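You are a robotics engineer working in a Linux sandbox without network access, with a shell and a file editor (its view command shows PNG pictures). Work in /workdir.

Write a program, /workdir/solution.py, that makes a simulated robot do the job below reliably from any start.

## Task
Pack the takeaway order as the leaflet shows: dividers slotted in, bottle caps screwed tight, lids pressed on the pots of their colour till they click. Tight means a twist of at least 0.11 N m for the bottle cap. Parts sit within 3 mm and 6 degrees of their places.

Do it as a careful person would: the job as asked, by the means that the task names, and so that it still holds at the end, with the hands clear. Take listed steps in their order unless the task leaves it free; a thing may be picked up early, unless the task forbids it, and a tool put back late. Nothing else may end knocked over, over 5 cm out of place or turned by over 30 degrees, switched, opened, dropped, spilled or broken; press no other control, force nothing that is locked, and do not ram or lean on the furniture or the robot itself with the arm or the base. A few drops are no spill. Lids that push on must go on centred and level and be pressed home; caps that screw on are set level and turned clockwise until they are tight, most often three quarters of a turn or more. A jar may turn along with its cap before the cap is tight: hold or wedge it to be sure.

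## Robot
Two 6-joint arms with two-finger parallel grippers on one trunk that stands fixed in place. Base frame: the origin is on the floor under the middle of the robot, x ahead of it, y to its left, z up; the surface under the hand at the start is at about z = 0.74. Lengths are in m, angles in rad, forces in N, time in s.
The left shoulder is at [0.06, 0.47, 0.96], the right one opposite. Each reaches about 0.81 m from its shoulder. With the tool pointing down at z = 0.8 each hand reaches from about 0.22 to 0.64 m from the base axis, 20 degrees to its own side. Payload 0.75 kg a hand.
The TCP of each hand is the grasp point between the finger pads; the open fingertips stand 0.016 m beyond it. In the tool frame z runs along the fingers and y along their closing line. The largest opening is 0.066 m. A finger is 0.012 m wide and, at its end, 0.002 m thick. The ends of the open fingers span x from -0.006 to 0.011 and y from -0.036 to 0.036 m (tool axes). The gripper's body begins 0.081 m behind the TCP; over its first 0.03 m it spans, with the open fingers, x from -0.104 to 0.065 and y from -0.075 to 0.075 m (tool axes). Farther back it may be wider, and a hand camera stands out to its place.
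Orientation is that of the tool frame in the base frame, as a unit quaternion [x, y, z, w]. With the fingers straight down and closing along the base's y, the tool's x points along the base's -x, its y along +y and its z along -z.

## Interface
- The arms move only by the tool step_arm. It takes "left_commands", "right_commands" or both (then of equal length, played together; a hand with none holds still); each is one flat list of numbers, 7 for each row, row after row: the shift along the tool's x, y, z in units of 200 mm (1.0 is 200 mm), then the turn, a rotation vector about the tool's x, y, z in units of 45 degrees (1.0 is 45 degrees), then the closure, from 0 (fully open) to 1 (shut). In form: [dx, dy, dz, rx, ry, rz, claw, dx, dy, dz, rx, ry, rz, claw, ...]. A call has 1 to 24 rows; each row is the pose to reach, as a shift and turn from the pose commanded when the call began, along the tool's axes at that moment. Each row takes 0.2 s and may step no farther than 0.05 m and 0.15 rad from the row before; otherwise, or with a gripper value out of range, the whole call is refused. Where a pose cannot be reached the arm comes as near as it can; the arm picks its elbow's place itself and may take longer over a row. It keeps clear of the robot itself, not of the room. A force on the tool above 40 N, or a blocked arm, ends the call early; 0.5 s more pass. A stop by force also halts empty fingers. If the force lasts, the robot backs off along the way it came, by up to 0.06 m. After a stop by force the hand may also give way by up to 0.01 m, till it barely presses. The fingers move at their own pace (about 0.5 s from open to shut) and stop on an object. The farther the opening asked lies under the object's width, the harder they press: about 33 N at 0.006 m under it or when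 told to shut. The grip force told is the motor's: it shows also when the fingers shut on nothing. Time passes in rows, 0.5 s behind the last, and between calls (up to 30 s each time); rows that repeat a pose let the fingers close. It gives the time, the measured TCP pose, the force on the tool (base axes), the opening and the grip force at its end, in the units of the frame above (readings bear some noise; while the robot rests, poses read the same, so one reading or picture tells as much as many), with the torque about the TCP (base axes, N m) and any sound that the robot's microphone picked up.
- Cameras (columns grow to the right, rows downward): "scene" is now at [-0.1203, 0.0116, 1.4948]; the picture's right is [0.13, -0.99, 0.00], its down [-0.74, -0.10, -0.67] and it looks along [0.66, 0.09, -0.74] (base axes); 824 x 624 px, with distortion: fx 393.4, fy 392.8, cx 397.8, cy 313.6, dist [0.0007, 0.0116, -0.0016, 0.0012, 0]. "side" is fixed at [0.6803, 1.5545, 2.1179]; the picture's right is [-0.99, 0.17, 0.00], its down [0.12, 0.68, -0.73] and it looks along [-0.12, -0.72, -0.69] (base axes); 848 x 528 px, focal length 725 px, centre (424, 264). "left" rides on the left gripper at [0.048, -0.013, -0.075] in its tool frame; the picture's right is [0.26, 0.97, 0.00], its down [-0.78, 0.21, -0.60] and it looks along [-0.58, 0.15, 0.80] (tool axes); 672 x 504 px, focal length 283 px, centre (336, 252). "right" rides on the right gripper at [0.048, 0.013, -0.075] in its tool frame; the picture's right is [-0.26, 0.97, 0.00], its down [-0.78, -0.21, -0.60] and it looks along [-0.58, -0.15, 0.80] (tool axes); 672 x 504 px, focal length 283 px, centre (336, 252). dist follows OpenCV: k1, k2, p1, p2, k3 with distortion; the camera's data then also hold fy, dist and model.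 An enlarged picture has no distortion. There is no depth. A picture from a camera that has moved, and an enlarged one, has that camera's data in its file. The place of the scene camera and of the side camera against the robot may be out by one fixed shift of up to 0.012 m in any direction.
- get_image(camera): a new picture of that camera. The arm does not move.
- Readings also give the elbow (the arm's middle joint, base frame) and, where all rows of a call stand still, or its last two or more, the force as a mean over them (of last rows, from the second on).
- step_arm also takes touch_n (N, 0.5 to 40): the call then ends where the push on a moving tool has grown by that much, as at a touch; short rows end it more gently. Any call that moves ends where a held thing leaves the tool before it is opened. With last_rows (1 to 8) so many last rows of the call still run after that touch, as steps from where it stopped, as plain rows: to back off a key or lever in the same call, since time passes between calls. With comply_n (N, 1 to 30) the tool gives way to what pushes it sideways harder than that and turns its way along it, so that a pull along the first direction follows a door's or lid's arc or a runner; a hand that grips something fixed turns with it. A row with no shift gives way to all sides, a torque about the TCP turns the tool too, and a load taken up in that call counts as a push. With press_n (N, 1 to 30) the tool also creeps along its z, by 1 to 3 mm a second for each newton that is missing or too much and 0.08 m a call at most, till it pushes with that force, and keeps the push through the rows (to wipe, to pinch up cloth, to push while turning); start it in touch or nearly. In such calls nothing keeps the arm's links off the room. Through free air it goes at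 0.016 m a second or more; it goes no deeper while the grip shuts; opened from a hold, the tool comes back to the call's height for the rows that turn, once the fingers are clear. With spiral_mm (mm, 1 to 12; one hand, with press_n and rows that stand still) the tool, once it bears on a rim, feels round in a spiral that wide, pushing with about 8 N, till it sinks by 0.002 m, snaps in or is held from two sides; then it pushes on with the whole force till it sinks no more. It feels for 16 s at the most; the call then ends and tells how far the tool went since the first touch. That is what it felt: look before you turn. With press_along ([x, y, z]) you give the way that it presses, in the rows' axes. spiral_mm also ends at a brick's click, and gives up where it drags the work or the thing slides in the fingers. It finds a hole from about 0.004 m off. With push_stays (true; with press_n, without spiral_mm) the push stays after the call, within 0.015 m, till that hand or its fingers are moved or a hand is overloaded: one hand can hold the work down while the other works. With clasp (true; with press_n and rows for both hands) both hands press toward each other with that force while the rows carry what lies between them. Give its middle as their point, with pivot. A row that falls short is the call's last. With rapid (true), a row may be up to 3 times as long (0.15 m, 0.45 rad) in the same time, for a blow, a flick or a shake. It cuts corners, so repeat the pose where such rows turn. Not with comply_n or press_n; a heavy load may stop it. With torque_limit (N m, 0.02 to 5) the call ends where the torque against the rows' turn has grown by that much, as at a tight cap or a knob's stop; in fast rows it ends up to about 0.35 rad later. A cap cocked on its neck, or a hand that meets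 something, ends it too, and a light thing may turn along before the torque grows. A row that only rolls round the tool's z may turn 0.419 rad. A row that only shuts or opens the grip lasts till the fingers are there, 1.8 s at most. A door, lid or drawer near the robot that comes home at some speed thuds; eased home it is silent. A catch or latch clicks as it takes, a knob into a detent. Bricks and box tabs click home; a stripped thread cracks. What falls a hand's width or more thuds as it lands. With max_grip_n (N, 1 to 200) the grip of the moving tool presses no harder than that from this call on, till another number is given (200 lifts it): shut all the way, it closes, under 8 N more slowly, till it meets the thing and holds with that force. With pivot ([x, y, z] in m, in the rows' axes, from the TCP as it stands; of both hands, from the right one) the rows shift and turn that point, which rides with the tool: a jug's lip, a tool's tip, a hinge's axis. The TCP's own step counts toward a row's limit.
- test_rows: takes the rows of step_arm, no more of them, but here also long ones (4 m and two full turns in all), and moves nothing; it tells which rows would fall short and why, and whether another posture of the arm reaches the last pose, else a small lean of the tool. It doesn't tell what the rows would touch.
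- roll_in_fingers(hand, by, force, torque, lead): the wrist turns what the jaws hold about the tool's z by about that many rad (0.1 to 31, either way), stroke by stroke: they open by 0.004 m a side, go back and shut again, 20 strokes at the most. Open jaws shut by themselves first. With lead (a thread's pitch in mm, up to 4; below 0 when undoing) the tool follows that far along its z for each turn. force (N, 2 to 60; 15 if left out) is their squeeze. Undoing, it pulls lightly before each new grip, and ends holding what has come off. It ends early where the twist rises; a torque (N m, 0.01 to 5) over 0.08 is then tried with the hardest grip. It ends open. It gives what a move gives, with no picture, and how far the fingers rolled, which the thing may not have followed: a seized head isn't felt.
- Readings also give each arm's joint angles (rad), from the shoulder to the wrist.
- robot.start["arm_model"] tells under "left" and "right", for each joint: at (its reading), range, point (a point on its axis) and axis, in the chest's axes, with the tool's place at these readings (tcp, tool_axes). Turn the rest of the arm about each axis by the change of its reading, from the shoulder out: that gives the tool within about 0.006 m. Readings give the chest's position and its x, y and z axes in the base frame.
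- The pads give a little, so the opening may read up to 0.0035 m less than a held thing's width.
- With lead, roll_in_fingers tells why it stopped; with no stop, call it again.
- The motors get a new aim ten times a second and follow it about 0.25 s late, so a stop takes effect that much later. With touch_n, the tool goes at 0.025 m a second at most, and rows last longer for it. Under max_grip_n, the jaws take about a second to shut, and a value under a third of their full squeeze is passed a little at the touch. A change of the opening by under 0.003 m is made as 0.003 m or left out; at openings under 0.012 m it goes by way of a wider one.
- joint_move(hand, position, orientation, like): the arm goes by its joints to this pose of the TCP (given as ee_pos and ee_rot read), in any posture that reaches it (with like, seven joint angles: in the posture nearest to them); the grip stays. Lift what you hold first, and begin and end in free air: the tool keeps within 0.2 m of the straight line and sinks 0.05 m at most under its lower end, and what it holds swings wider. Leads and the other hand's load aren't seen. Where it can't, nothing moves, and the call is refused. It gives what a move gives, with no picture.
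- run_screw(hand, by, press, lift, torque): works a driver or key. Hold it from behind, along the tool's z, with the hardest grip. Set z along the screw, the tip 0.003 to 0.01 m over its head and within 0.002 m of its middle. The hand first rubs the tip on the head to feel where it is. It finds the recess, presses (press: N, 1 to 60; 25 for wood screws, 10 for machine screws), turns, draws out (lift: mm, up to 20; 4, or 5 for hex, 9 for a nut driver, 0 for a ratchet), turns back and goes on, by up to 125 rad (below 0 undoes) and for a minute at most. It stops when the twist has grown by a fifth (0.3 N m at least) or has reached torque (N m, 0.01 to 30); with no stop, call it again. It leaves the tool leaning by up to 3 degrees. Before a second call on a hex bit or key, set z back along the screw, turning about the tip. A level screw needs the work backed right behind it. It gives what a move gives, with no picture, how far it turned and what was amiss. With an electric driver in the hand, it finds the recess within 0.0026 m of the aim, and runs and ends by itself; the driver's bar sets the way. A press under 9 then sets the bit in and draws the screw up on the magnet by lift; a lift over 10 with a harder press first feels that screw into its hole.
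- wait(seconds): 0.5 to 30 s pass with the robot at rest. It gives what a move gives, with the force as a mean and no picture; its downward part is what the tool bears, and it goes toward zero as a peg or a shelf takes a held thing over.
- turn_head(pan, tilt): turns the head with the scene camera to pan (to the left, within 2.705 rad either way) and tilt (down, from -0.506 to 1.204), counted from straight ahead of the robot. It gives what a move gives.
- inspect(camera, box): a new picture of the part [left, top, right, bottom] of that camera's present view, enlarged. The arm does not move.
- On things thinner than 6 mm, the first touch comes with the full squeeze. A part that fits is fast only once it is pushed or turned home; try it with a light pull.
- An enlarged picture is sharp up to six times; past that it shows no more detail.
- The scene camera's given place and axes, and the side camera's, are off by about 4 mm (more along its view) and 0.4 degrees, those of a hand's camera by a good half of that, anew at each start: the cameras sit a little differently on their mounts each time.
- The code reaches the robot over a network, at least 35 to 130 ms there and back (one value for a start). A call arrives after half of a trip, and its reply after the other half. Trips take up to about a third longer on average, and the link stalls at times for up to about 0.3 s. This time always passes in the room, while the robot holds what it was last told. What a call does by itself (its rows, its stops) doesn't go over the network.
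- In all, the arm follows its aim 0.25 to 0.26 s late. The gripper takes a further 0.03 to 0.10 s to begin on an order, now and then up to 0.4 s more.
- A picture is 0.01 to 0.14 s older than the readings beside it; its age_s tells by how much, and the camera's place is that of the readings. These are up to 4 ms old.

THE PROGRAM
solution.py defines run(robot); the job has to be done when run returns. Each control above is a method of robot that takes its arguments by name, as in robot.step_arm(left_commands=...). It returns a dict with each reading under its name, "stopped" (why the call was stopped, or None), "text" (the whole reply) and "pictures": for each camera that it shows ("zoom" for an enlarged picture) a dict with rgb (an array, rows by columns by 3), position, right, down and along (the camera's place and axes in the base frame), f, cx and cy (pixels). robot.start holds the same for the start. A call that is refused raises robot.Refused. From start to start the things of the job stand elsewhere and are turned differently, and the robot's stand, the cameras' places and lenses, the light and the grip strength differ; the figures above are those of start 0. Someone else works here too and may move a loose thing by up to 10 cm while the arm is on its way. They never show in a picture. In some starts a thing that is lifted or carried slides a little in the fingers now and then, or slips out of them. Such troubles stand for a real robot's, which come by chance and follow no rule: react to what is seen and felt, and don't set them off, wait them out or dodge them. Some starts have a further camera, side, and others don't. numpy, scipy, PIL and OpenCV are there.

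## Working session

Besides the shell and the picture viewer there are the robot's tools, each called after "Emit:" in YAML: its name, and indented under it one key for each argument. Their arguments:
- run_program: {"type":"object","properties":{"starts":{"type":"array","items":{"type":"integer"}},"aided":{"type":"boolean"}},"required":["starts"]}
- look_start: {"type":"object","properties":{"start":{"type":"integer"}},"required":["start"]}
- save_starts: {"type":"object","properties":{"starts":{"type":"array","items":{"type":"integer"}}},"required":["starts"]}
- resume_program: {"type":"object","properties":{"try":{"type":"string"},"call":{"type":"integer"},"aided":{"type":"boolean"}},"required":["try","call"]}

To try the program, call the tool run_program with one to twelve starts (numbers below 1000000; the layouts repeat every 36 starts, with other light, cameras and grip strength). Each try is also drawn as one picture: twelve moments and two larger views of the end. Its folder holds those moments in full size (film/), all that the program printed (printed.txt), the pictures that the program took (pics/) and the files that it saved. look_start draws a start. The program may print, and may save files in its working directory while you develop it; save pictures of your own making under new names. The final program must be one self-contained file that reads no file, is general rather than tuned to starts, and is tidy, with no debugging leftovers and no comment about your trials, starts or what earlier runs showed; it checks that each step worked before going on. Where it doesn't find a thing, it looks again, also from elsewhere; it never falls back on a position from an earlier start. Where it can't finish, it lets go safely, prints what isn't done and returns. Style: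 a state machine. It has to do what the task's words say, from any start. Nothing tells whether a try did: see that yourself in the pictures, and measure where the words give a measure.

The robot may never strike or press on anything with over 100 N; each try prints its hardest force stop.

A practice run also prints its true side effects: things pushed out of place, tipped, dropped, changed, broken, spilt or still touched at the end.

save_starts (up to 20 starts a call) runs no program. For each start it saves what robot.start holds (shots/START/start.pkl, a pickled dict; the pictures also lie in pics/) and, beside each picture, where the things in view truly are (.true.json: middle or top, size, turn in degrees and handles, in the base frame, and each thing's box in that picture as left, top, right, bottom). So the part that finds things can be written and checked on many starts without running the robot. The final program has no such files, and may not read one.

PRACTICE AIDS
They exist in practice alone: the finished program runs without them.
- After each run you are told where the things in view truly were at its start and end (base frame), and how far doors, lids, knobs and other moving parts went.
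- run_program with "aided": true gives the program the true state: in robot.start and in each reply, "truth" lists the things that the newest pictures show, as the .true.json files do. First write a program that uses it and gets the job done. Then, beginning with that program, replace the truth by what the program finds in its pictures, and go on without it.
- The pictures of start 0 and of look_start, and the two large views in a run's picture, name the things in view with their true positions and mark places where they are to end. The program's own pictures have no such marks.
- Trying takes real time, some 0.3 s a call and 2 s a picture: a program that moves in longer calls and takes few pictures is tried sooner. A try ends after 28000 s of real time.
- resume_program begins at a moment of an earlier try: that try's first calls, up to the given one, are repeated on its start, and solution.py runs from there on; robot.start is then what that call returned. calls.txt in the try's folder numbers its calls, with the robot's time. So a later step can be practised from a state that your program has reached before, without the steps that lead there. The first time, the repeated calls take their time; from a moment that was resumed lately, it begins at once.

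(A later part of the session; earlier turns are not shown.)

```bash
cd /workdir && cat src/80_job.py
```

```text
# --------------------------------------------------------------------------------------------------------- job

TABLE_VIEWS = [box((200, 800), (-600, 820), (740, 860))] + [box((200, 800), ys, (740, 800))
                                                            for ys in ((-220, 380), (-620, -100), (260, 840))]
CARRIER_VIEW = box((-140, 140), (-70, 70), (0, 90))
IN_HAND = np.array([1, 0.5, 1, 15, 25, 10]) * MM
BLOCKED = 12.0          # N
WALL = 31 * MM          # above the carrier's floor
SLANT = 4.5 * DEG
SLANT_PATH = np.array([(-4, 0, 44), (-4, 0, 31.5), (2, 0, 30.5), (5, 0, 22.5), (4.5, 0, 22.5)]) * MM
GENTLE, FIRM = 12, 22   # N, on a cap that is run down and on one that is tightened
TIGHT, SURE = 0.11, 0.165       # N m that a cap needs, and that it is given at the last
STOPS = 2               # strokes that a tight cap has to resist
MOST_TROUBLES, MOST_IN_A_ROW = 40, 12


class State(Enum):
    SURVEY = auto()
    SEARCH = auto()
    ARRANGE = auto()
    CHOOSE = auto()
    APPROACH = auto()
    GRIP = auto()
    TIP = auto()
    CARRY = auto()
    SLANT_IN = auto()
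    SET = auto()
    BACK_OUT = auto()
    SCREW = auto()
    PRESS = auto()
    RELEASE = auto()
    CHECK = auto()
    RECOVER = auto()
    REVIEW = auto()
    GIVE_UP = auto()
    LET_DOWN = auto()
    REPORT = auto()
    DONE = auto()


WINDING_UP = {State.GIVE_UP: State.LET_DOWN, State.LET_DOWN: State.REPORT, State.REPORT: State.DONE}


def watching(target, at):
    """A pose of the tool from which the hand's camera has a target in view, clear of the fingers."""
    d = np.subtract(target, at)
    return pose(pointing(np.arctan2(d[1], d[0]), np.arctan2(np.hypot(*d[:2]), -d[2]) - 22 * DEG), at)


class Job:
    """The state machine. Each state is the method of its name, which returns the next state."""

    def __init__(self, robot):
        self.world = World(robot)
        self.steps = leaflet_steps()
        self.slots = list(itertools.chain(*self.steps))
        self.state = State.SURVEY
        self.move = None
        self.parked = set()
        self.missed = set()                 # things that the last search has not found
        self.arranged = self.reviewed = False
        self.troubles = self.streak = 0     # in all, and since the last move that went well

    def run(self):
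        while self.state is not State.DONE:
            self.step()

    def step(self):
        try:
            self.state = getattr(self, self.state.name.lower())()
        except Exception as trouble:
            print(f'{self.state.name.lower()}: {trouble}')
            self.state = self.after_trouble()

    def after_trouble(self):
        """Whatever has gone wrong, the job goes on while there is hope, and else ends with the hands empty."""
        self.troubles, self.streak = self.troubles + 1, self.streak + 1
        hopeless = self.troubles > MOST_TROUBLES or self.streak > MOST_IN_A_ROW
        return WINDING_UP.get(self.state, State.GIVE_UP if hopeless else State.RECOVER)

    # ---- motion

    def follow(self, arm, joints):
        self.parked.discard(arm)
        low, high = np.minimum(JOINT_LOW, arm.reading), np.maximum(JOINT_HIGH, arm.reading)
        if np.abs(joints - np.clip(joints, low, high)).max() > 0.04:
            raise Trouble('the way is out of reach')
        reply = arm.follow(joints)
        if reply['stopped']:
            raise Trouble(reply['stopped'])
        if arm.held and not arm.grips:
            raise Trouble(f'the {arm.held.kind} has left the fingers')

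    def go(self, arm, path):
        self.follow(arm, arm.joints_for(np.array(resample([arm.pose, *path], 0.036, 0.12, ease=True))))

    def travel(self, arm, goal):
        """Takes the tool, over everything, to above a goal."""
        load = carry(arm.held.local, arm.held.shape.skin) if arm.held else np.zeros((0, 3))
        path = find_path(arm, goal, load, self.world.obstacles() + self.other(arm).bodies())
        if path is None:
            raise Trouble('there is no free way')
        if path[0, 2, 3] > arm.pose[2, 3] + 8 * MM:
            self.go(arm, path[:1])
        self.go(arm, path[1:])

    def park(self, arm):
        """Takes a hand out of the way, to its own side, without tipping what it holds."""
        if arm in self.parked:
            return
        if arm.held:
            x, y, _ = arm.held.position - arm.base.position
            swing = arm.base.pose @ spin(-np.arctan2(y, x)) @ inv(arm.base.pose)
            self.travel(arm, shift(z=CRUISE + 0.02 - arm.held.position[2]) @ swing @ arm.pose)
        else:
            self.travel(arm, watching([0.43, 0.08, 0.76], [0.25, 0.48 * arm.side, 1.1]))
        self.parked.add(arm)

    def other(self, arm):
        return self.world.arms[arm is self.world.arms[0]]

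    def reach(self, arm, frame, goal, speed=0.03):
        """Moves a frame that is fixed in the tool straight to a goal, at so much a row."""
        far = norm((arm.pose @ frame - goal)[:3, 3]) > 2 * speed
        self.follow(arm, arm.joints_for(np.array(resample([arm.pose, goal @ inv(frame)], speed, 0.1, ease=far))))

    def settle(self, arm, frame, goal, tolerance, slack):
        """Brings such a frame to a goal, within a tolerance along the goal's x and y, and a slack in height."""
        for _ in range(6):
            miss = carry(inv(level(goal)), (arm.pose @ frame)[:3, 3])
            fix = arm.wrist_fix(frame, goal)
            near = abs(miss[2]) < slack and np.abs(fix - arm.reading).max() < 0.03
            there = near and np.all(np.abs(miss[:2]) < tolerance) and lean_of(inv(goal) @ arm.pose @ frame) < 1.2 * DEG
            if there or arm.force[2] > BLOCKED:
                return
            if near and lean_of(inv(goal) @ arm.pose_at(fix) @ frame) < 1 * DEG:
                self.follow(arm, [fix])
            else:
                self.reach(arm, frame, goal, 0.012)

    # ---- looking

    def look_over(self, views):
        """Takes some pictures, each given by camera and region. Returns the things that showed in any of them."""
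        seen = set()
        for camera, region in views:
            self.world.look(camera, region, self.move and self.move.thing)
            seen |= {thing for thing in self.world.things if thing.fit and thing.fit.good}
        return seen

    def sight(self, within):
        """Makes sure that the thing still stands about where it was. Where the hand's camera can't, the others help."""
        world, arm, thing, planned = self.world, self.move.arm, self.move.thing, self.move.thing.position
        others = [] if world.in_view(arm.camera, thing) else [world.scene, self.other(arm).camera]
        seen = self.look_over([(arm.camera, None)] + [(camera, thing.region(2)) for camera in others])
        if not thing.known or thing not in seen or norm(thing.position - planned) > within:
            raise Trouble(f'the {thing.kind} is not where it was')

    def watch(self, closely=True):
        """Looks at the held thing over its place. A long one points away from its hand's camera, so the others help."""
        move, world, planned = self.move, self.world, self.move.target
        place = carry(world.carrier.pose, CARRIER_VIEW) if move.slot else [move.target[:3, 3]]
        region = np.concatenate([move.thing.region(1.3), place])
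        others = [] if move.thing.shape.round and not self.streak else [world.scene, self.other(move.arm).camera]
        seen = self.look_over([(camera, region) for camera in others] + [(move.arm.camera, None)])
        if move.onto and (not move.onto.known or norm((move.target - planned)[:3, 3]) > 15 * MM):
            raise Trouble(f'the {move.onto.kind} is not where it was')
        if closely and move.thing not in seen and self.streak < 2:
            raise Trouble(f'the {move.thing.kind} does not show in the fingers')
        if closely and move.onto and not seen & {world.carrier, *world.riders(world.carrier)}:
            raise Trouble(f'the {move.onto.kind} does not show')

    # ---- handling

    def take(self):
        """Lowers the open fingers round the thing, with a last look on the way, and closes them."""
        move = self.move
        arm, thing, grip, frame = move.arm, move.thing, move.grip, inv(move.grasp)
        room = np.array([4, np.clip((arm.opening / MM - grip.width) / 2 - 2.5, 1, 3)]) * MM
        above = shift(z=max(self.world.top(thing) - grip.height * MM, 0) + 7 * MM)
        self.reach(arm, frame, above @ move.source, 0.012)
        self.sight(4 * MM)
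        self.settle(arm, frame, above @ move.source, room, 4 * MM)
        self.settle(arm, frame, move.source, np.array([2, 1.2]) * MM, 2 * MM)
        arm.grip(0, max_grip_n=grip.force)
        if not max(grip.width - 5, 0.5) < arm.opening / MM < grip.width + (25 if move.purpose is Purpose.TIP else 3):
            raise Trouble(f'the fingers have missed the {thing.kind}')

    def let_go(self, arm, grip):
        arm.lag = np.clip(arm.lag, -FRICTION, FRICTION)
        arm.grip(max(grip.width * MM, arm.opening) + grip.slack * MM)
        arm.held = None
        self.go(arm, within_reach(arm, shift(z=grip.rise) @ arm.pose[None]))

    def holds_as_planned(self, hover):
        """Whether the held thing has slid so little that the move can still take it from above its place down to it."""
        move = self.move
        slid = to_twist(move.grasp @ move.thing.local)
        tools = np.array([hover @ move.target, move.target]) @ inv(move.thing.local)
        return norm(slid[:3]) < 12 * MM and norm(slid[3:]) < 10 * DEG and move.arm.reaches(tools).all()

    def gates(self):
        return np.array(self.move.grip.gates if self.move.slot else ()).reshape(-1, 3) * MM

    def height(self):
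        return (self.move.thing.pose - self.move.target)[2, 3]

    def foot(self):
        """The heights of the held divider's two lower corners."""
        half = self.move.thing.shape.size[0] / 2
        return carry(inv(self.move.target) @ self.move.thing.pose, [[half, 0, 0], [-half, 0, 0]])[:, 2]

    def sink(self, to, below):
        """Lowers the held thing to a height, leaning on it a little if need be. Tells if it got below another."""
        move = self.move
        for extra in (0, 2 * MM, 4 * MM):
            self.reach(move.arm, move.thing.local, shift(z=to - extra) @ move.target, 0.006)
            if self.height() < below or move.arm.force[2] > BLOCKED:
                break
        return self.height() < below

    def line_up(self, height, tolerance, slack):
        move = self.move
        self.settle(move.arm, move.thing.local, shift(z=height) @ move.target, tolerance, slack)

    def enter(self, gate, *tolerance):
        """Lines the held thing up just above an opening and lowers it through; if it catches, once more from there."""
        self.line_up(gate + 6 * MM, tolerance, 3 * MM)
        if self.sink(gate - 6 * MM, gate - 3 * MM):
            return True
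        self.line_up(self.height(), tolerance, 3 * MM)
        return self.sink(gate - 6 * MM, gate - 3 * MM)

    def land(self):
        """Takes the held thing down to its place. What nothing guides is lined up once more as it all but touches."""
        move, kind = self.move, self.move.thing.kind
        if move.slot and (move.slot.below or 'divider' in kind):
            return 'lid' in kind or self.sink(-1 * MM, 2 * MM)
        self.line_up(4 * MM, 2.5 * MM, 2 * MM)
        if not move.slot:
            return self.sink(-1 * MM, 1.5 * MM)
        if not self.sink(1.2 * MM, 2.5 * MM):
            return False
        self.line_up(self.height(), 0.6 * MM, 2 * MM)
        return True

    def rewatch(self):
        """A thing that has touched may have shifted in the fingers, and the carrier on the table."""
        self.world.carrier.loosen(sigmas(1.5, 0, 0, 0.7))
        self.move.thing.loosen(0.5 * SLIDE)
        self.watch()

    def seat(self):
        """Takes the move's thing to be at its goal."""
        move, thing = self.move, self.move.thing
        if move.slot:
            thing.reset(move.onto, move.place @ spin(move.set_turn), move.grip.play)
            move.slot.fill(thing)
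        else:
            thing.attach(None)
            thing.loosen(sigmas(1, 1.5, 1.5, 1))
            if thing.slot:
                thing.slot.empty()

    def clicked(self):
        return 'lid' in self.move.thing.kind and any(word in self.world.sounds for word in ('snap', 'click'))

    def expect_fallen(self, thing):
        """A thing that has slipped out is expected in the place below the hand, if any, or else on the table."""
        move, (parent, local) = self.move, thing.origin
        thing.parent.held = None
        if move and move.slot and move.thing is thing and norm((move.target - thing.pose)[:2, 3]) < 0.02:
            self.seat()
        elif parent is self.world.rack and norm((parent.pose @ local - thing.pose)[:2, 3]) < 0.02:
            thing.reset(parent, local, GRIPS[thing.kind].play)
        else:
            self.world.lose(thing)

    # ---- states

    def survey(self):
        """Looks over the table with the hands out of the way. A thing in trouble that doesn't show counts as lost."""
        world, thing = self.world, self.move and self.move.thing
        for arm in sorted(world.arms, key=lambda arm: arm.held is not None):
            self.park(arm)
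        world.lose(world.carrier)
        seen = self.look_over([(world.scene, region) for region in TABLE_VIEWS])
        seen |= self.look_over([(arm.camera, None) for arm in world.arms])
        if thing and thing.known and thing not in seen:
            region, absent = thing.region(2), False
            for camera in world.cameras:
                seen |= self.look_over([(camera, region)])
                absent |= world.gone(thing)
            if thing not in seen and not thing.carried_by and (absent or thing.parent is None):
                world.lose(thing)
        return State.SEARCH if world.missing() else State.ARRANGE

    def search(self):
        """Looks for what is missing with the hands' cameras, from several places above the table."""
        world = self.world
        for arm in world.arms:
            for x, y, ahead in ((0.3, 0.6, 0.12), (0.36, 0.42, 0.25), (0.28, 0.28, 0.08), (0.33, 0.14, 0.22)):
                if world.missing() and not arm.held:
                    self.travel(arm, watching([x + ahead, (1.4 * y - 0.2) * arm.side, TABLE], [x, y * arm.side, 1.03]))
                    self.look_over([(arm.camera, None), (world.scene, TABLE_VIEWS[2 + (arm.side > 0)])])
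            self.park(arm)
        if not world.carrier.known:
            raise Trouble('the carrier is nowhere to be seen')
        self.missed = set(world.missing())
        return State.ARRANGE

    def arrange(self):
        """Either long side of the carrier may be its back: takes the one that leaves the hands more room."""
        if self.arranged:
            return State.CHOOSE
        world, costs = self.world, []
        for flip in FLIPS:
            planner, cost = Planner(world, absent=world.things[1:]), 0.0
< truncated 34 characters >:
                M = world.carrier.pose @ spin(flip) @ slot.in_carrier
                thing, grip = next(t for t in world.things if t.kind == slot.kind), GRIPS[slot.kind]
                cost += min(100, *[least((arm, grip, planner.setting(thing, M, arm, grip)))
                                   for arm in world.arms]) * (3 if slot.kind == 'cap' else 1)
                planner.coming.append((thing.shape.body, M))
            costs.append(cost)
        for slot in self.slots:
            if not slot.below:
                slot.place = spin(FLIPS[np.argmin(costs)]) @ slot.place
        self.arranged = True
        return State.CHOOSE

    def due(self, held):
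        """The slots to work on: those for what is in a hand, else what is begun, else those of the present step."""
        if held and held.slot:
            return [held.slot]
        if held:
            unfilled = ([slot for slot in step if slot.due and not slot.thing] for step in self.steps)
            return [slot for slot in next(filter(None, unfilled), []) if slot.kind == held.kind]
        for step in [[slot for slot in self.slots if slot.below and slot.thing]] + self.steps:
            slots = [slot for slot in step if slot.due]
            if slots:
                return [slot for slot in slots if slot.thing][:1] or slots
        return []

    def choose(self):
        """Of the slots that are due, the one that is hardest to fill comes first. A review follows every step."""
        if not self.missed.issuperset(self.world.missing()):
            return State.SURVEY
        planner = Planner(self.world, min(2.0 * self.streak, 6))
        held = planner.holder and planner.holder.held
        self.move = None if held or self.streak > 2 else planner.rescue(self.steps)
        if self.move:
            return State.APPROACH
        slots = self.due(held)
        begun = any(slot.tries for step in self.steps if set(slots) & set(step) for slot in step)
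        if not (held or begun or self.reviewed):
            return State.REVIEW
        if not (held or slots):
            return State.REPORT
        moves = {slot: planner.next_move(slot) for slot in slots}
        slot = max(moves, key=lambda slot: (np.isfinite(moves[slot].cost), moves[slot].cost), default=None)
        self.move = moves[slot] if slot else Move(np.inf)
        self.reviewed = False
        if slot and np.isinf(self.move.cost):
            slot.tries, slot.nudges = slot.tries + 5, slot.nudges + 2 * (slot.thing is not None)
        elif slot:
            slot.tries += 1
        if held and np.isinf(self.move.cost):
            self.move = planner.relay(held)
        if np.isinf(self.move.cost):
            self.move = None
            raise Trouble(f'no hand can get at the {(slot or held).kind}')
        return State.CARRY if self.move.arm.held else State.APPROACH

    def approach(self):
        move = self.move
        arm, grip = move.arm, move.grip
        if not self.other(arm).held:
            self.park(self.other(arm))
        arm.set_opening(grip.opening_for(move.thing) * MM)
        self.travel(arm, shift(z=grip.rise) @ move.source @ move.grasp)
        for _ in range(3):
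            self.sight(15 * MM)
            hover = shift(z=grip.rise) @ move.source
            if norm((arm.pose @ inv(move.grasp) - hover)[:3, 3]) < 8 * MM:
                break
            self.reach(arm, inv(move.grasp), hover, 0.015)
        return {Purpose.SCREW: State.SCREW, Purpose.PRESS: State.PRESS}.get(move.purpose, State.GRIP)

    def grip(self):
        move, world = self.move, self.world
        arm, thing, giver = move.arm, move.thing, move.thing.carried_by
        self.take()
        if move.purpose is Purpose.TIP:
            return State.TIP
        off = to_twist(move.grasp @ inv(arm.pose) @ thing.pose @ spin(move.pick_turn))
        for rider in world.riders(thing):
            rider.local = spin(-move.pick_turn) @ rider.local
        thing.origin = thing.parent, thing.local
        thing.reset(arm, inv(move.grasp) @ from_twist(off * [1, 0, 1, 0, 1, 0]), IN_HAND)
        arm.held, thing.steady, world.sounds = thing, False, ''
        if move.purpose is Purpose.NUDGE:
            move.slot.nudges += 1
            world.look(arm.camera, focus=thing)
            return State.SET
        if giver:
            self.let_go(giver, move.grip)
            self.park(giver)
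        else:
            self.go(arm, [shift(z=0.03) @ arm.pose])
        world.look(arm.camera, focus=thing)
        return State.CARRY

    def tip(self):
        """A toast that is gripped aslant is drawn towards the hand, so that it tips into line with the fingers."""
        move, world = self.move, self.world
        arm, thing, start = move.arm, move.thing, move.arm.pose
        tilt = np.arctan2(move.grasp[1, 2], -move.grasp[2, 2])
        R, edge = turn(0, -tilt) @ move.grasp[:3, :3], shift(y=-np.sign(tilt) * move.grip.width * MM / 2)
        in_line = inv(pose(R, carry(move.grasp, PAD) * [1, 0, 1] - R @ PAD))
        tipped = move.source @ edge @ pose(turn(0, tilt)) @ inv(edge) @ inv(in_line)
        for _ in range(3):
            arm.follow(arm.joints_for(np.array(resample([arm.pose, tipped], 0.004, 0.1))))
            arm.grip(0)
            if arm.opening < (move.grip.width + 2) * MM:
                break
        if arm.opening > (move.grip.width + 6) * MM:
            self.reach(arm, np.eye(4), start, 0.005)
            raise Trouble(f'the {thing.kind} does not tip')
        sunk = TABLE - carry(arm.pose @ in_line, thing.shape.body.corners)[:, 2].min()
        thing.origin = thing.parent, thing.local
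        thing.reset(arm, in_line @ shift(z=sunk / np.cos(tilt)), sigmas(3, 5, 4, 2))
        arm.held = thing
        self.go(arm, [shift(z=0.03) @ arm.pose])
        self.look_over([(arm.camera, None), (world.scene, thing.region(2)), (arm.camera, None)])
        return State.CHOOSE

    def carry(self):
        move = self.move
        arm, thing = move.arm, move.thing
        hover = shift(z=self.gates()[:, 0].max(initial=0) + 10 * MM)
        self.park(self.other(arm))
        self.travel(arm, hover @ move.target @ inv(thing.local))
        if move.purpose is Purpose.OFFER:
            self.reach(arm, thing.local, move.target, 0.015)
            self.look_over([(camera, thing.region(1.5)) for camera in (self.world.scene, self.other(arm).camera)])
            return State.CHOOSE
        self.watch(closely=False)
        for _ in range(3):
            if not self.holds_as_planned(hover):
                return State.CHOOSE
            self.reach(arm, thing.local, hover @ move.target, 0.015)
            self.watch()
            if norm((thing.pose - hover @ move.target)[:3, 3]) < 5 * MM and self.holds_as_planned(hover):
                return State.SLANT_IN if move.slot and thing.kind == 'short divider' else State.SET
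        return State.CHOOSE

    def slant_in(self):
        """A short divider all but fills the carrier's width. One end goes in first and takes its wall along, till
        the other end has passed the opposite wall."""
        move, carrier = self.move, self.world.carrier
        arm, thing = move.arm, move.thing
        near = np.copysign(1, carry(move.grasp, PAD)[0])
        for end in (near, -near):
            path = pose(turn(1, end * SLANT * np.array([1, 1, 1, 1, 0])), SLANT_PATH * [end, 1, 1])
            if arm.reaches(move.target @ path @ inv(thing.local), 0.02).all():
                break
        self.settle(arm, thing.local, move.target @ path[0], np.array([2, 1]) * MM, 4 * MM)
        self.reach(arm, thing.local, move.target @ path[1], 0.005)
        self.settle(arm, thing.local, move.target @ path[1], np.array([2.5, 1.5]) * MM, 1.5 * MM)
        self.rewatch()
        if self.foot().min() > WALL - 1 * MM or lean_of(inv(move.target @ path[1]) @ thing.pose) > 4 * DEG:
            return State.BACK_OUT
        tools = move.target @ path[2:] @ inv(thing.local)
        self.follow(arm, arm.joints_for(np.array(resample([arm.pose, *tools], 0.003, 0.04))))
        carrier.local = pose(p=path[-1, 0, 3] * move.target[:3, 0]) @ carrier.local
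        self.rewatch()
        return State.SET if self.foot().max() < WALL - 3 * MM else State.BACK_OUT

    def set(self):
        """Takes the thing down through every opening that is still below it, to its place."""
        gates = self.gates()
        if all(self.enter(*gate) for gate in gates[gates[:, 0] < self.height()]) and self.land():
            return State.RELEASE
        return State.RELEASE if self.move.purpose is Purpose.NUDGE else State.BACK_OUT

    def back_out(self):
        """A thing that has caught goes straight up again, and its way is planned anew."""
        arm = self.move.arm
        arm.relax()
        self.go(arm, [shift(z=max(self.gates()[:, 0], default=6 * MM) + 4 * MM) @ arm.pose])
        self.move.thing.loosen(SLIDE)
        self.rewatch()
        return State.CHOOSE

    def screw(self):
        """One stroke, which ends where the cap resists. The hand bears down, so that the bottle stays put."""
        move = self.move
        arm, slot, snug = move.arm, move.slot, move.slot.snug
        self.take()
        push = Push(arm, inv(move.grasp) @ shift(x=carry(move.grasp @ inv(arm.pose), move.thing.position)[0]))
        start, turned = level(arm.pose @ push.frame), 0.0
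        for end in np.linspace(0, move.span, 1 + int(np.ceil(move.span / (61 * DEG))))[1:]:
            push.build(start @ spin(-turned), FIRM if snug else GENTLE)
            angles = np.linspace(turned, end, 2 + int((end - turned) / (7.6 * DEG)))
            goals = shift(z=-PITCH * angles / (2 * np.pi)) @ start @ spin(-angles)
            stopped = push.step(goals, push.force, torque_limit=SURE if snug and slot.stops else TIGHT)['stopped']
            turned += wrap(yaw_of(start) - yaw_of(arm.pose @ push.frame) - turned)
            if stopped:
                break
        slot.turned += turned
        resisted = stopped or slot.turned > RUN_DOWN + 30 * DEG and arm.torque[2] > SURE
        slot.stops = slot.stops + 1 if resisted else slot.stops * snug
        arm.slacken(np.zeros(6))
        return State.RELEASE

    def press(self):
        """Presses on the lid's middle with the shut fingers, ever harder, till it clicks."""
        move = self.move
        arm, frame = move.arm, inv(move.grasp)
        self.settle(arm, frame, shift(z=4 * MM) @ move.source, 1.5 * MM, 2 * MM)
        self.reach(arm, frame, shift(z=-2 * MM) @ move.source, 0.006)
        push, spot = Push(arm, frame), arm.pose @ frame
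        for force in range(6, 31, 3):
            if self.clicked() or push.step(np.array([spot, spot]), force)['stopped']:
                break
        arm.slacken(np.zeros(6))
        return State.RELEASE

    def release(self):
        move = self.move
        if move.arm.held:
            self.seat()
        self.let_go(move.arm, move.grip)
        return State.CHECK

    def check(self):
        """Looks at what the hand has left, and at what it may have disturbed."""
        move, world = self.move, self.world
        if move.slot:
            world.carrier.loosen(sigmas(2, 0, 0, 1))
            for thing in world.riders(world.carrier):
                near = thing is move.thing or move.thing.rides_on(thing)
                thing.loosen(GRIPS[thing.kind].play * (0.6 if near else 0.15) * (not thing.fast))
        seen = self.look_over([(move.arm.camera, None)])
        if move.thing not in seen:
            raise Trouble(f'the {move.thing.kind} does not show where it was left')
        if move.purpose is Purpose.SCREW and move.slot.stops >= STOPS:
            move.slot.stops -= 1
            if move.thing.local[2, 3] > (CAP_REST + CAP_SEAT) / 2:
                raise Trouble('the cap resists before it is down')
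            move.slot.fasten()
        elif move.slot and self.clicked():
            move.slot.fasten()
        elif move.purpose is Purpose.PRESS:
            move.slot.stops += 1
            raise Trouble(f'the {move.thing.kind} has not clicked')
        self.streak = 0
        return State.CHOOSE

    def recover(self):
        """Stops pushing, opens hands that carry nothing, and doubts the poses of the things that were in play."""
        move, world = self.move, self.world
        for arm in world.arms:
            if arm not in self.parked:
                arm.relax()
            if arm.held:
                arm.grip(0)
            if arm.held and not arm.grips:
                self.expect_fallen(arm.held)
            if not arm.held and arm not in self.parked:
                arm.grip(arm.opening + 9 * MM)
        if move:
            roots = {thing.root for thing in (move.thing, move.onto) if thing and not thing.carried_by}
            for thing in roots:
                thing.loosen(in_axes_of(thing.pose, ON_TABLE * FLAT))
            if move.thing not in roots and not move.thing.fast:
                move.thing.loosen(2 * (SLIDE if move.thing.carried_by else GRIPS[move.thing.kind].play))
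        return State.SURVEY

    def review(self):
        """With the hands clear, measures every part afresh."""
        world = self.world
        for arm in world.arms:
            self.park(arm)
        world.carrier.loosen(sigmas(2, 0, 0, 1))
        for thing in world.riders(world.carrier):
            thing.loosen(0.5 * GRIPS[thing.kind].play * (not thing.fast))
        self.look_over([(camera, carry(world.carrier.pose, CARRIER_VIEW)) for camera in world.cameras])
        self.reviewed = True
        return State.CHOOSE

    def give_up(self):
        """Takes what a hand still holds to above a free spot on the table."""
        for arm in self.world.arms:
            arm.relax()
            if arm.held and not arm.grips:
                self.expect_fallen(arm.held)
        planner = Planner(self.world)
        move = planner.relay(planner.holder.held) if planner.holder else Move(np.inf)
        if np.isfinite(move.cost):
            self.travel(move.arm, move.target @ move.grasp)
        return State.LET_DOWN

    def let_down(self):
        """Lowers what a hand holds to the table or onto what is in the way, lets go of it and takes the hands away."""
        for arm in self.world.arms:
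            if arm.held:
                down = shift(z=TABLE - 1 * MM - arm.held.region(1)[:, 2].min()) @ arm.pose
                arm.follow(arm.joints_for(np.array(resample([arm.pose, down], 0.01, 0.1))), touch_n=20)
                arm.held.attach(None)
                self.let_go(arm, GRIPS[arm.held.kind])
            else:
                arm.grip(arm.opening + 9 * MM)
        for arm in self.world.arms:
            self.park(arm)
        return State.REPORT

    def report(self):
        undone = [slot.lack for slot in self.slots if not slot.done]
        print('Not done: ' + '; '.join(undone) + '.' if undone else 'The order is packed.')
        return State.DONE


def run(robot):
    Job(robot).run()
```

```bash
cd /workdir && cat src/75_order.py
```

```text
# ------------------------------------------------------------------------------------------------------- order

COLUMNS = (-65, 0, 65)
CAP_REST = 112.5 * MM           # of a loose cap's foot above the bottle's
CAP_SEAT = 108 * MM             # and of a tight one's
PITCH = 3 * MM
RUN_DOWN = 2 * np.pi * (CAP_REST - CAP_SEAT) / PITCH - 20 * DEG     # the turn after which a cap begins to grip
LID_REST = 45 * MM
RELAY_COST = 6.0
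NEAR = 0.16                     # within which one thing may keep a hand off another
MOST_TRIES = 20                 # moves for one slot
OFFER = upright((0.36, 0, CRUISE + 0.01), np.pi / 2)        # where a divider goes from hand to hand
FAR_SIDE = Body(box((-400, 400), (-400, 0), (-200, 400)))


@dataclass(eq=False)
class Slot:
    """A place that the leaflet shows: in the carrier, or on the thing in the slot below."""
    kind: str
    place: np.ndarray
    below: 'Slot' = None
    thing: Thing = None
    fast: bool = False          # whether the cap is tight or the lid has clicked
    turned: float = 0.0
    stops: int = 0              # strokes that the cap has resisted, or presses that the lid has
    nudges: int = 0
    tries: int = 0

    @property
    def in_carrier(self):
        return self.below.place @ self.place if self.below else self.place

    @property
    def miss(self):
        """How far, and by what angle, the thing is off its place."""
        middle, M = self.thing.shape.body.middle, inv(self.place) @ self.thing.local
        yaw = 0 if self.thing.shape.round else wrap(yaw_of(M), np.pi)
        return norm((carry(M, middle) - middle)[:2 if self.below else 3]), np.hypot(lean_of(M), yaw)

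    @property
    def done(self):
        """The tolerance leaves a margin for what the cameras can't tell, and less of it after each correction."""
        if self.thing is None or self.below:
            return self.fast
        distance, angle = self.miss
        return distance < min(1.7 + 0.25 * self.nudges, 2.8) * MM and angle < min(3 + 0.5 * self.nudges, 5.5) * DEG

    @property
    def askew(self):
        """Whether the thing has to be lifted and set anew."""
        distance, angle = self.miss
        if not self.below:
            return distance > 9 * MM or angle > 10 * DEG
        high = (self.thing.local - self.place)[2, 3] > 4 * MM
        return self.turned < np.pi and (distance > 2.5 * MM or angle > 6 * DEG or high or self.stops > 1)

    @property
    def snug(self):
        """Whether the cap has been run down its thread."""
        return self.turned > RUN_DOWN - 30 * DEG

    @property
    def due(self):
        return not self.done and self.tries < MOST_TRIES and (self.below is None or self.below.thing is not None)

    @property
    def lack(self):
        fault = 'is not in' if self.thing is None else 'is not fast' if self.below else 'is off its place'
        return f'a {self.kind} {fault}'

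    def fill(self, thing):
        self.thing, thing.slot, self.turned, self.stops = thing, self, 0.0, 0

    def fasten(self):
        """From now on the cap or lid is one with the thing below, which therefore stands right under it."""
        closure, vessel = self.thing, self.below.thing
        vessel.local = vessel.local @ shift(*closure.local[:2, 3])
        vessel.loosen(sigmas(1, 0, 0, 0))
        closure.reset(vessel, shift(z=CAP_SEAT if self.kind == 'cap' else LID_REST), np.zeros(6))
        self.fast = True

    def empty(self):
        self.thing.slot = None
        self.thing, self.fast = None, False


def leaflet_steps():
    """The leaflet's steps, each a list of slots that may be filled in any order."""
    def cell(kind, x, y, yaw=0):
        return Slot(kind, upright((x * MM, y * MM, FLOOR), yaw * DEG))

    bottles = [cell('bottle', x, 32.5) for x in COLUMNS]
    pots = [cell(colour + ' pot', x, -32.5) for colour, x in zip(SAUCES, COLUMNS)]
    return [[cell('long divider', 0, 0)],
            [cell('short divider', x, 0, 90) for x in (-32.5, 32.5)],
            [cell('toast', x, 0, 90) for x in (-117, 117)],
            bottles,
            [Slot('cap', shift(z=CAP_REST), bottle) for bottle in bottles],
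            pots,
            [Slot(colour + ' lid', shift(z=LID_REST), pot) for colour, pot in zip(SAUCES, pots)]]


class Purpose(Enum):
    BRING = auto()
    OFFER = auto()
    TIP = auto()
    NUDGE = auto()
    SCREW = auto()
    PRESS = auto()


@dataclass
class Move:
    """One arm takes one thing to a place, which is in the frame of `onto` or else on the table, or works on it."""
    cost: float
    thing: Thing = None
    arm: Arm = None
    grip: Grip = None
    grasp: np.ndarray = None    # the tool in the thing's frame
    pick_turn: float = 0.0      # of that frame about the thing's axis, where it stands
    set_turn: float = 0.0       # and where it is to go
    onto: Thing = None
    place: np.ndarray = None
    slot: Slot = None
    purpose: Purpose = Purpose.BRING
    span: float = 0.0           # by how much the hand can turn a cap

    @property
    def source(self):
        return at_rest(self.thing.pose) @ spin(self.pick_turn)

    @property
    def target(self):
        return at_rest(self.place if self.onto is None else self.onto.pose @ self.place) @ spin(self.set_turn)


def cheapest(moves):
    return min(moves, key=lambda move: move.cost, default=Move(np.inf))


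def join(arm, thing, grip, picking, setting):
    """The cheapest move, from the costs of each grasp and turn at its two ends."""
    cost, turns = grip.awkward + picking.min(1) + setting.min(1), turns_of(thing)
    k = cost.argmin()
    return Move(cost[k], thing, arm, grip, grip.grasps[k], turns[picking[k].argmin()], turns[setting[k].argmin()])


def least(leg):
    """A leg is an arm, a grip and the costs of its stances at one end of a move."""
    _, grip, costs = leg
    return (grip.awkward + costs.min(1)).min()


def detour(thing, legs, stances_there, place):
    """The first of some moves that meet at a place, with the cost of all."""
    moves = [join(arm, thing, grip, other, there) for (arm, grip, other), there in zip(legs, stances_there)]
    return replace(moves[0], cost=RELAY_COST + sum(move.cost for move in moves), place=place)


def meeting(arm, thing, grip, M, border):
    """Stances at a thing that both hands hold; each hand keeps to its own side of a border in y."""
    wall = FAR_SIDE, upright([M[0, 3], border, M[2, 3]], FLIPS[int(arm.side < 0)])
    return stances(arm, thing, grip, M, grip.width + grip.spare, [wall], grip.rise)


class Planner:
    """Chooses moves from what the world holds, or would hold if some things were absent and other bodies had come.

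    With some whim, it doesn't always choose the same.
    """

    def __init__(self, world, whim=0.0, absent=(), coming=()):
        self.world, self.whim, self.absent, self.coming = world, whim, absent, list(coming)
        self.holder = next((arm for arm in world.arms if arm.held), None)
        self.holding = self.holder and GRIPS[self.holder.held.kind].only(inv(self.holder.held.local))
        self.picking = functools.cache(self.picking)

    def obstacles(self, thing):
        return self.world.obstacles(thing, *self.absent) + self.coming

    def picking(self, arm, thing, grip):
        if arm is self.holder or self.holder and norm(thing.position - OFFER[:3, 3]) > 0.03:
            return np.full((len(grip.grasps), 1), 0 if arm is self.holder else np.inf)
        if self.holder:
            hand = np.concatenate([finger_points(self.holder.opening), palm_points(self.holder)])
            border = arm.side * ((arm.side * carry(self.holder.pose, hand)[:, 1]).max() + 4 * MM)
            cost = meeting(arm, thing, grip, level(thing.pose), border)
        else:
            M = at_rest(thing.pose)
            cost = stances(arm, thing, grip, M, grip.opening_for(thing), self.obstacles(thing), grip.rise)
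        return cost + self.whim * self.world.rng.random(cost.shape)

    def first_leg(self, arm, thing):
        grips = ON_ITS_SIDE if thing.lies else GRIPS
        grip = self.holding if arm is self.holder else grips[thing.kind]
        return arm, grip, self.picking(arm, thing, grip)

    def setting(self, thing, M, arm, grip):
        """A stretched arm is too rough for fine work, so it costs more here than where a thing is picked."""
        elbow = arm.joints_for(level(M) @ spin(turns_of(thing))[None] @ grip.grasps[:, None])[..., 2]
        cost = stances(arm, thing, grip, level(M), grip.width + grip.slack, self.obstacles(thing), 0.05)
        return cost + (np.maximum(1.25 - elbow, 0) / 0.35) ** 2

    def effort(self, thing):
        return min(least(self.first_leg(arm, thing)) for arm in self.world.arms)

    def loose_things(self):
        return [thing for thing in self.world.things[3:] if thing.known and thing.parent is None]

    def free_things(self, kind):
        if self.holder:
            return [self.holder.held]
        return [thing for thing in self.world.things if thing.kind == kind and thing.known and not thing.slot]

    def next_move(self, slot):
        onto = slot.below.thing if slot.below else self.world.carrier
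        if slot.thing is None or self.holder:
            move = self.fill(slot, onto.pose @ slot.place)
            if move.cost > 4 * RELAY_COST and not self.holder:
                move = cheapest([move, self.clear(slot, onto.pose @ slot.place)])
            if move.place is not None:
                return move
        elif slot.below is None or slot.askew:
            closed = self.world.closures(slot.thing)
            grip = GRIPS[slot.kind] if not closed else BY_CAP if slot.kind == 'bottle' else BY_LID
            move = replace(self.on_the_spot(slot.thing, grip), purpose=Purpose.BRING if slot.askew else Purpose.NUDGE)
        elif slot.kind == 'cap':
            most = 45 * DEG if slot.snug else RUN_DOWN - slot.turned
            move = cheapest(self.stroke(arm, slot.thing, most) for arm in self.world.arms)
        else:
            move = replace(self.on_the_spot(slot.thing, THUMB), purpose=Purpose.PRESS)
        if slot.thing and move.thing and not self.holder:
            turned = yaw_of(move.source) - yaw_of(onto.pose @ slot.place)
            move.set_turn = turned if slot.thing.shape.round else np.pi * np.round(turned / np.pi)
        return replace(move, onto=onto, place=slot.place, slot=slot)

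    def on_the_spot(self, thing, grip):
        pickings = {arm: self.picking(arm, thing, grip) for arm in self.world.arms}
        return cheapest(join(arm, thing, grip, cost, cost) for arm, cost in pickings.items())

    def stroke(self, arm, cap, most):
        """The grasp from which an arm can turn a cap far clockwise, up to some angle, with little effort."""
        cost, count = self.picking(arm, cap, TWIST), len(HEADINGS)
        along = cost[:, (np.arange(count)[:, None] - np.arange(count)) % count]
        steps = np.arange(count)
        effort = np.cumsum(np.where(along < 12, along, np.inf), -1) / (steps + 1) + TWIST.awkward[:, None, None]
        useful = (steps >= 4) & (HEADINGS < most + 1 * DEG)
        effort = np.where(useful, 0.5 * effort + count / np.maximum(steps, 1), np.inf)
        k, first, length = np.unravel_index(effort.argmin(), effort.shape)
        return Move(effort.min(), cap, arm, TWIST, TWIST.grasps[k], HEADINGS[first], purpose=Purpose.SCREW,
                    span=HEADINGS[length])

    def fill(self, slot, M):
        """The best first move towards filling a slot, whose pose is M."""
        things = self.free_things(slot.kind)
        setting = functools.cache(lambda arm, grip: self.setting(things[0], M, arm, grip))
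        best = cheapest(join(arm, thing, grip, picking, setting(arm, grip)) for thing in things
                        for arm, grip, picking in [self.first_leg(arm, thing) for arm in self.world.arms])
        if not things or best.cost < RELAY_COST + 4:
            return best
        last_legs = [(arm, GRIPS[slot.kind], setting(arm, GRIPS[slot.kind])) for arm in self.world.arms]
        pass_on = self.offer if 'divider' in slot.kind else self.relay
        best = cheapest([best] + [pass_on(thing, last_legs) for thing in things])
        if np.isinf(best.cost) and slot.kind == 'toast' and not self.holder:
            tip = cheapest(replace(self.on_the_spot(thing, TIPPING), place=thing.pose) for thing in things)
            return replace(tip, cost=tip.cost + min(map(least, last_legs)), purpose=Purpose.TIP)
        return best

    def offer(self, thing, last_legs):
        """A move that holds the thing out to the other hand."""
        ways = zip([self.first_leg(arm, thing) for arm in self.world.arms], last_legs[::-1])
        moves = [detour(thing, legs, [meeting(arm, thing, grip, OFFER, border) for arm, grip, _ in legs], OFFER)
                 for legs in ways for border in np.array([-40, -25, -10, 0, 10, 25, 40]) * MM]
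        return replace(cheapest(moves), purpose=Purpose.OFFER)

    def clear(self, slot, M):
        """A move that takes away a neighbour which keeps the hands off a slot or off what it needs."""
        places = np.array([M[:3, 3]] + [thing.position for thing in self.free_things(slot.kind)])
        moves = []
        for thing in self.loose_things():
            if thing.kind != slot.kind and norm(places - thing.position, axis=1).min() < NEAR:
                rest = Planner(self.world, absent=[thing]).fill(slot, M).cost
                if rest < 3 * RELAY_COST:
                    move = self.relay(thing, shunned=places)
                    moves.append(replace(move, cost=move.cost + rest))
        return cheapest(moves)

    def rescue(self, steps):
        """A move that takes a thing away from where the filled carrier would keep the hands off it, if there is one."""
        absent, coming, carrier = [], [], self.world.carrier.pose
        for step in steps:
            coming += [(SHAPES[slot.kind].body, carrier @ slot.in_carrier) for slot in step if not slot.thing]
            things = [thing for thing in self.loose_things() if any(thing.kind == slot.kind for slot in step)]
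            for thing in things:
                later = Planner(self.world, 0.0, absent, coming).effort(thing)
                if later > 2 * RELAY_COST and later > self.effort(thing) + 2 * RELAY_COST:
                    move = self.relay(thing, shunned=[M[:3, 3] for _, M in coming])
                    if move.cost < min(later, 5 * RELAY_COST):
                        return move
            absent += things
        return None

    def relay(self, thing, last_legs=(), shunned=()):
        """A move to a free spot on the table, from which another grasp can take the thing on.

        A fallen thing that can't be stood up at once is first laid with its top towards the robot.
        """
        first_legs = [self.first_leg(arm, thing) for arm in self.world.arms]
        legs = [min(choice, key=least) for choice in (first_legs, last_legs) if choice]
        move = self.to_free_spot(thing, np.eye(4), legs, shunned)
        if np.isinf(move.cost) and thing.lies:
            grip = GRIPS[thing.kind]
            legs = [legs[0], (legs[0][0], grip, np.zeros((len(grip.grasps), 1)))]
            move = self.to_free_spot(thing, spin(np.pi) @ thing.shape.lying, legs, shunned)
        return move

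    def to_free_spot(self, thing, rest, legs, shunned):
        spots, obstacles = self.free_spots(thing, rest), self.obstacles(thing)
        crowding = 3 - clearance(spots, thing.shape.skin, obstacles) / 0.01
        for place in shunned:
            crowding = crowding + np.maximum(NEAR - norm(spots[:, :2, 3] - place[:2], axis=1), 0) / 0.01
        turns = HEADINGS[::4] if thing.shape.round and not fallen(rest) else FLIPS
        turned = spots[:, None, None] @ spin(turns)[:, None]
        bound = crowding + sum((reach_cost(arm, turned @ grip.grasps, 0.05).min(1) + grip.awkward + other.min(1)).min(1)
                               for arm, grip, other in legs)
        best = Move(np.inf)
        for k in np.argsort(bound)[:20]:
            if bound[k] + RELAY_COST < best.cost:
                there = [stances(arm, thing, grip, spots[k], grip.width + grip.spare, obstacles, grip.rise)
                         for arm, grip, _ in legs]
                move = detour(thing, legs, there, spots[k])
                best = cheapest([best, replace(move, cost=move.cost + crowding[k])])
        return best

    def free_spots(self, thing, rest):
        """Poses on the table with room round them."""
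        x, y = np.meshgrid(*[np.arange(a, b, 0.02) for a, b in zip(TABLE_LOW, TABLE_HIGH)])
        yaws = np.zeros(1) if thing.shape.round else np.arange(6) * np.pi / 6
        spots = upright(np.c_[x.ravel(), y.ravel(), np.full(x.size, TABLE)][:, None], yaws).reshape(-1, 4, 4) @ rest
        spots = spots[self.world.on_table(carry(spots, thing.shape.body.corners * [0.6, 1, 1])).all(1)]
        return spots[clearance(spots, thing.shape.skin, self.obstacles(thing)) > 0.01]
```

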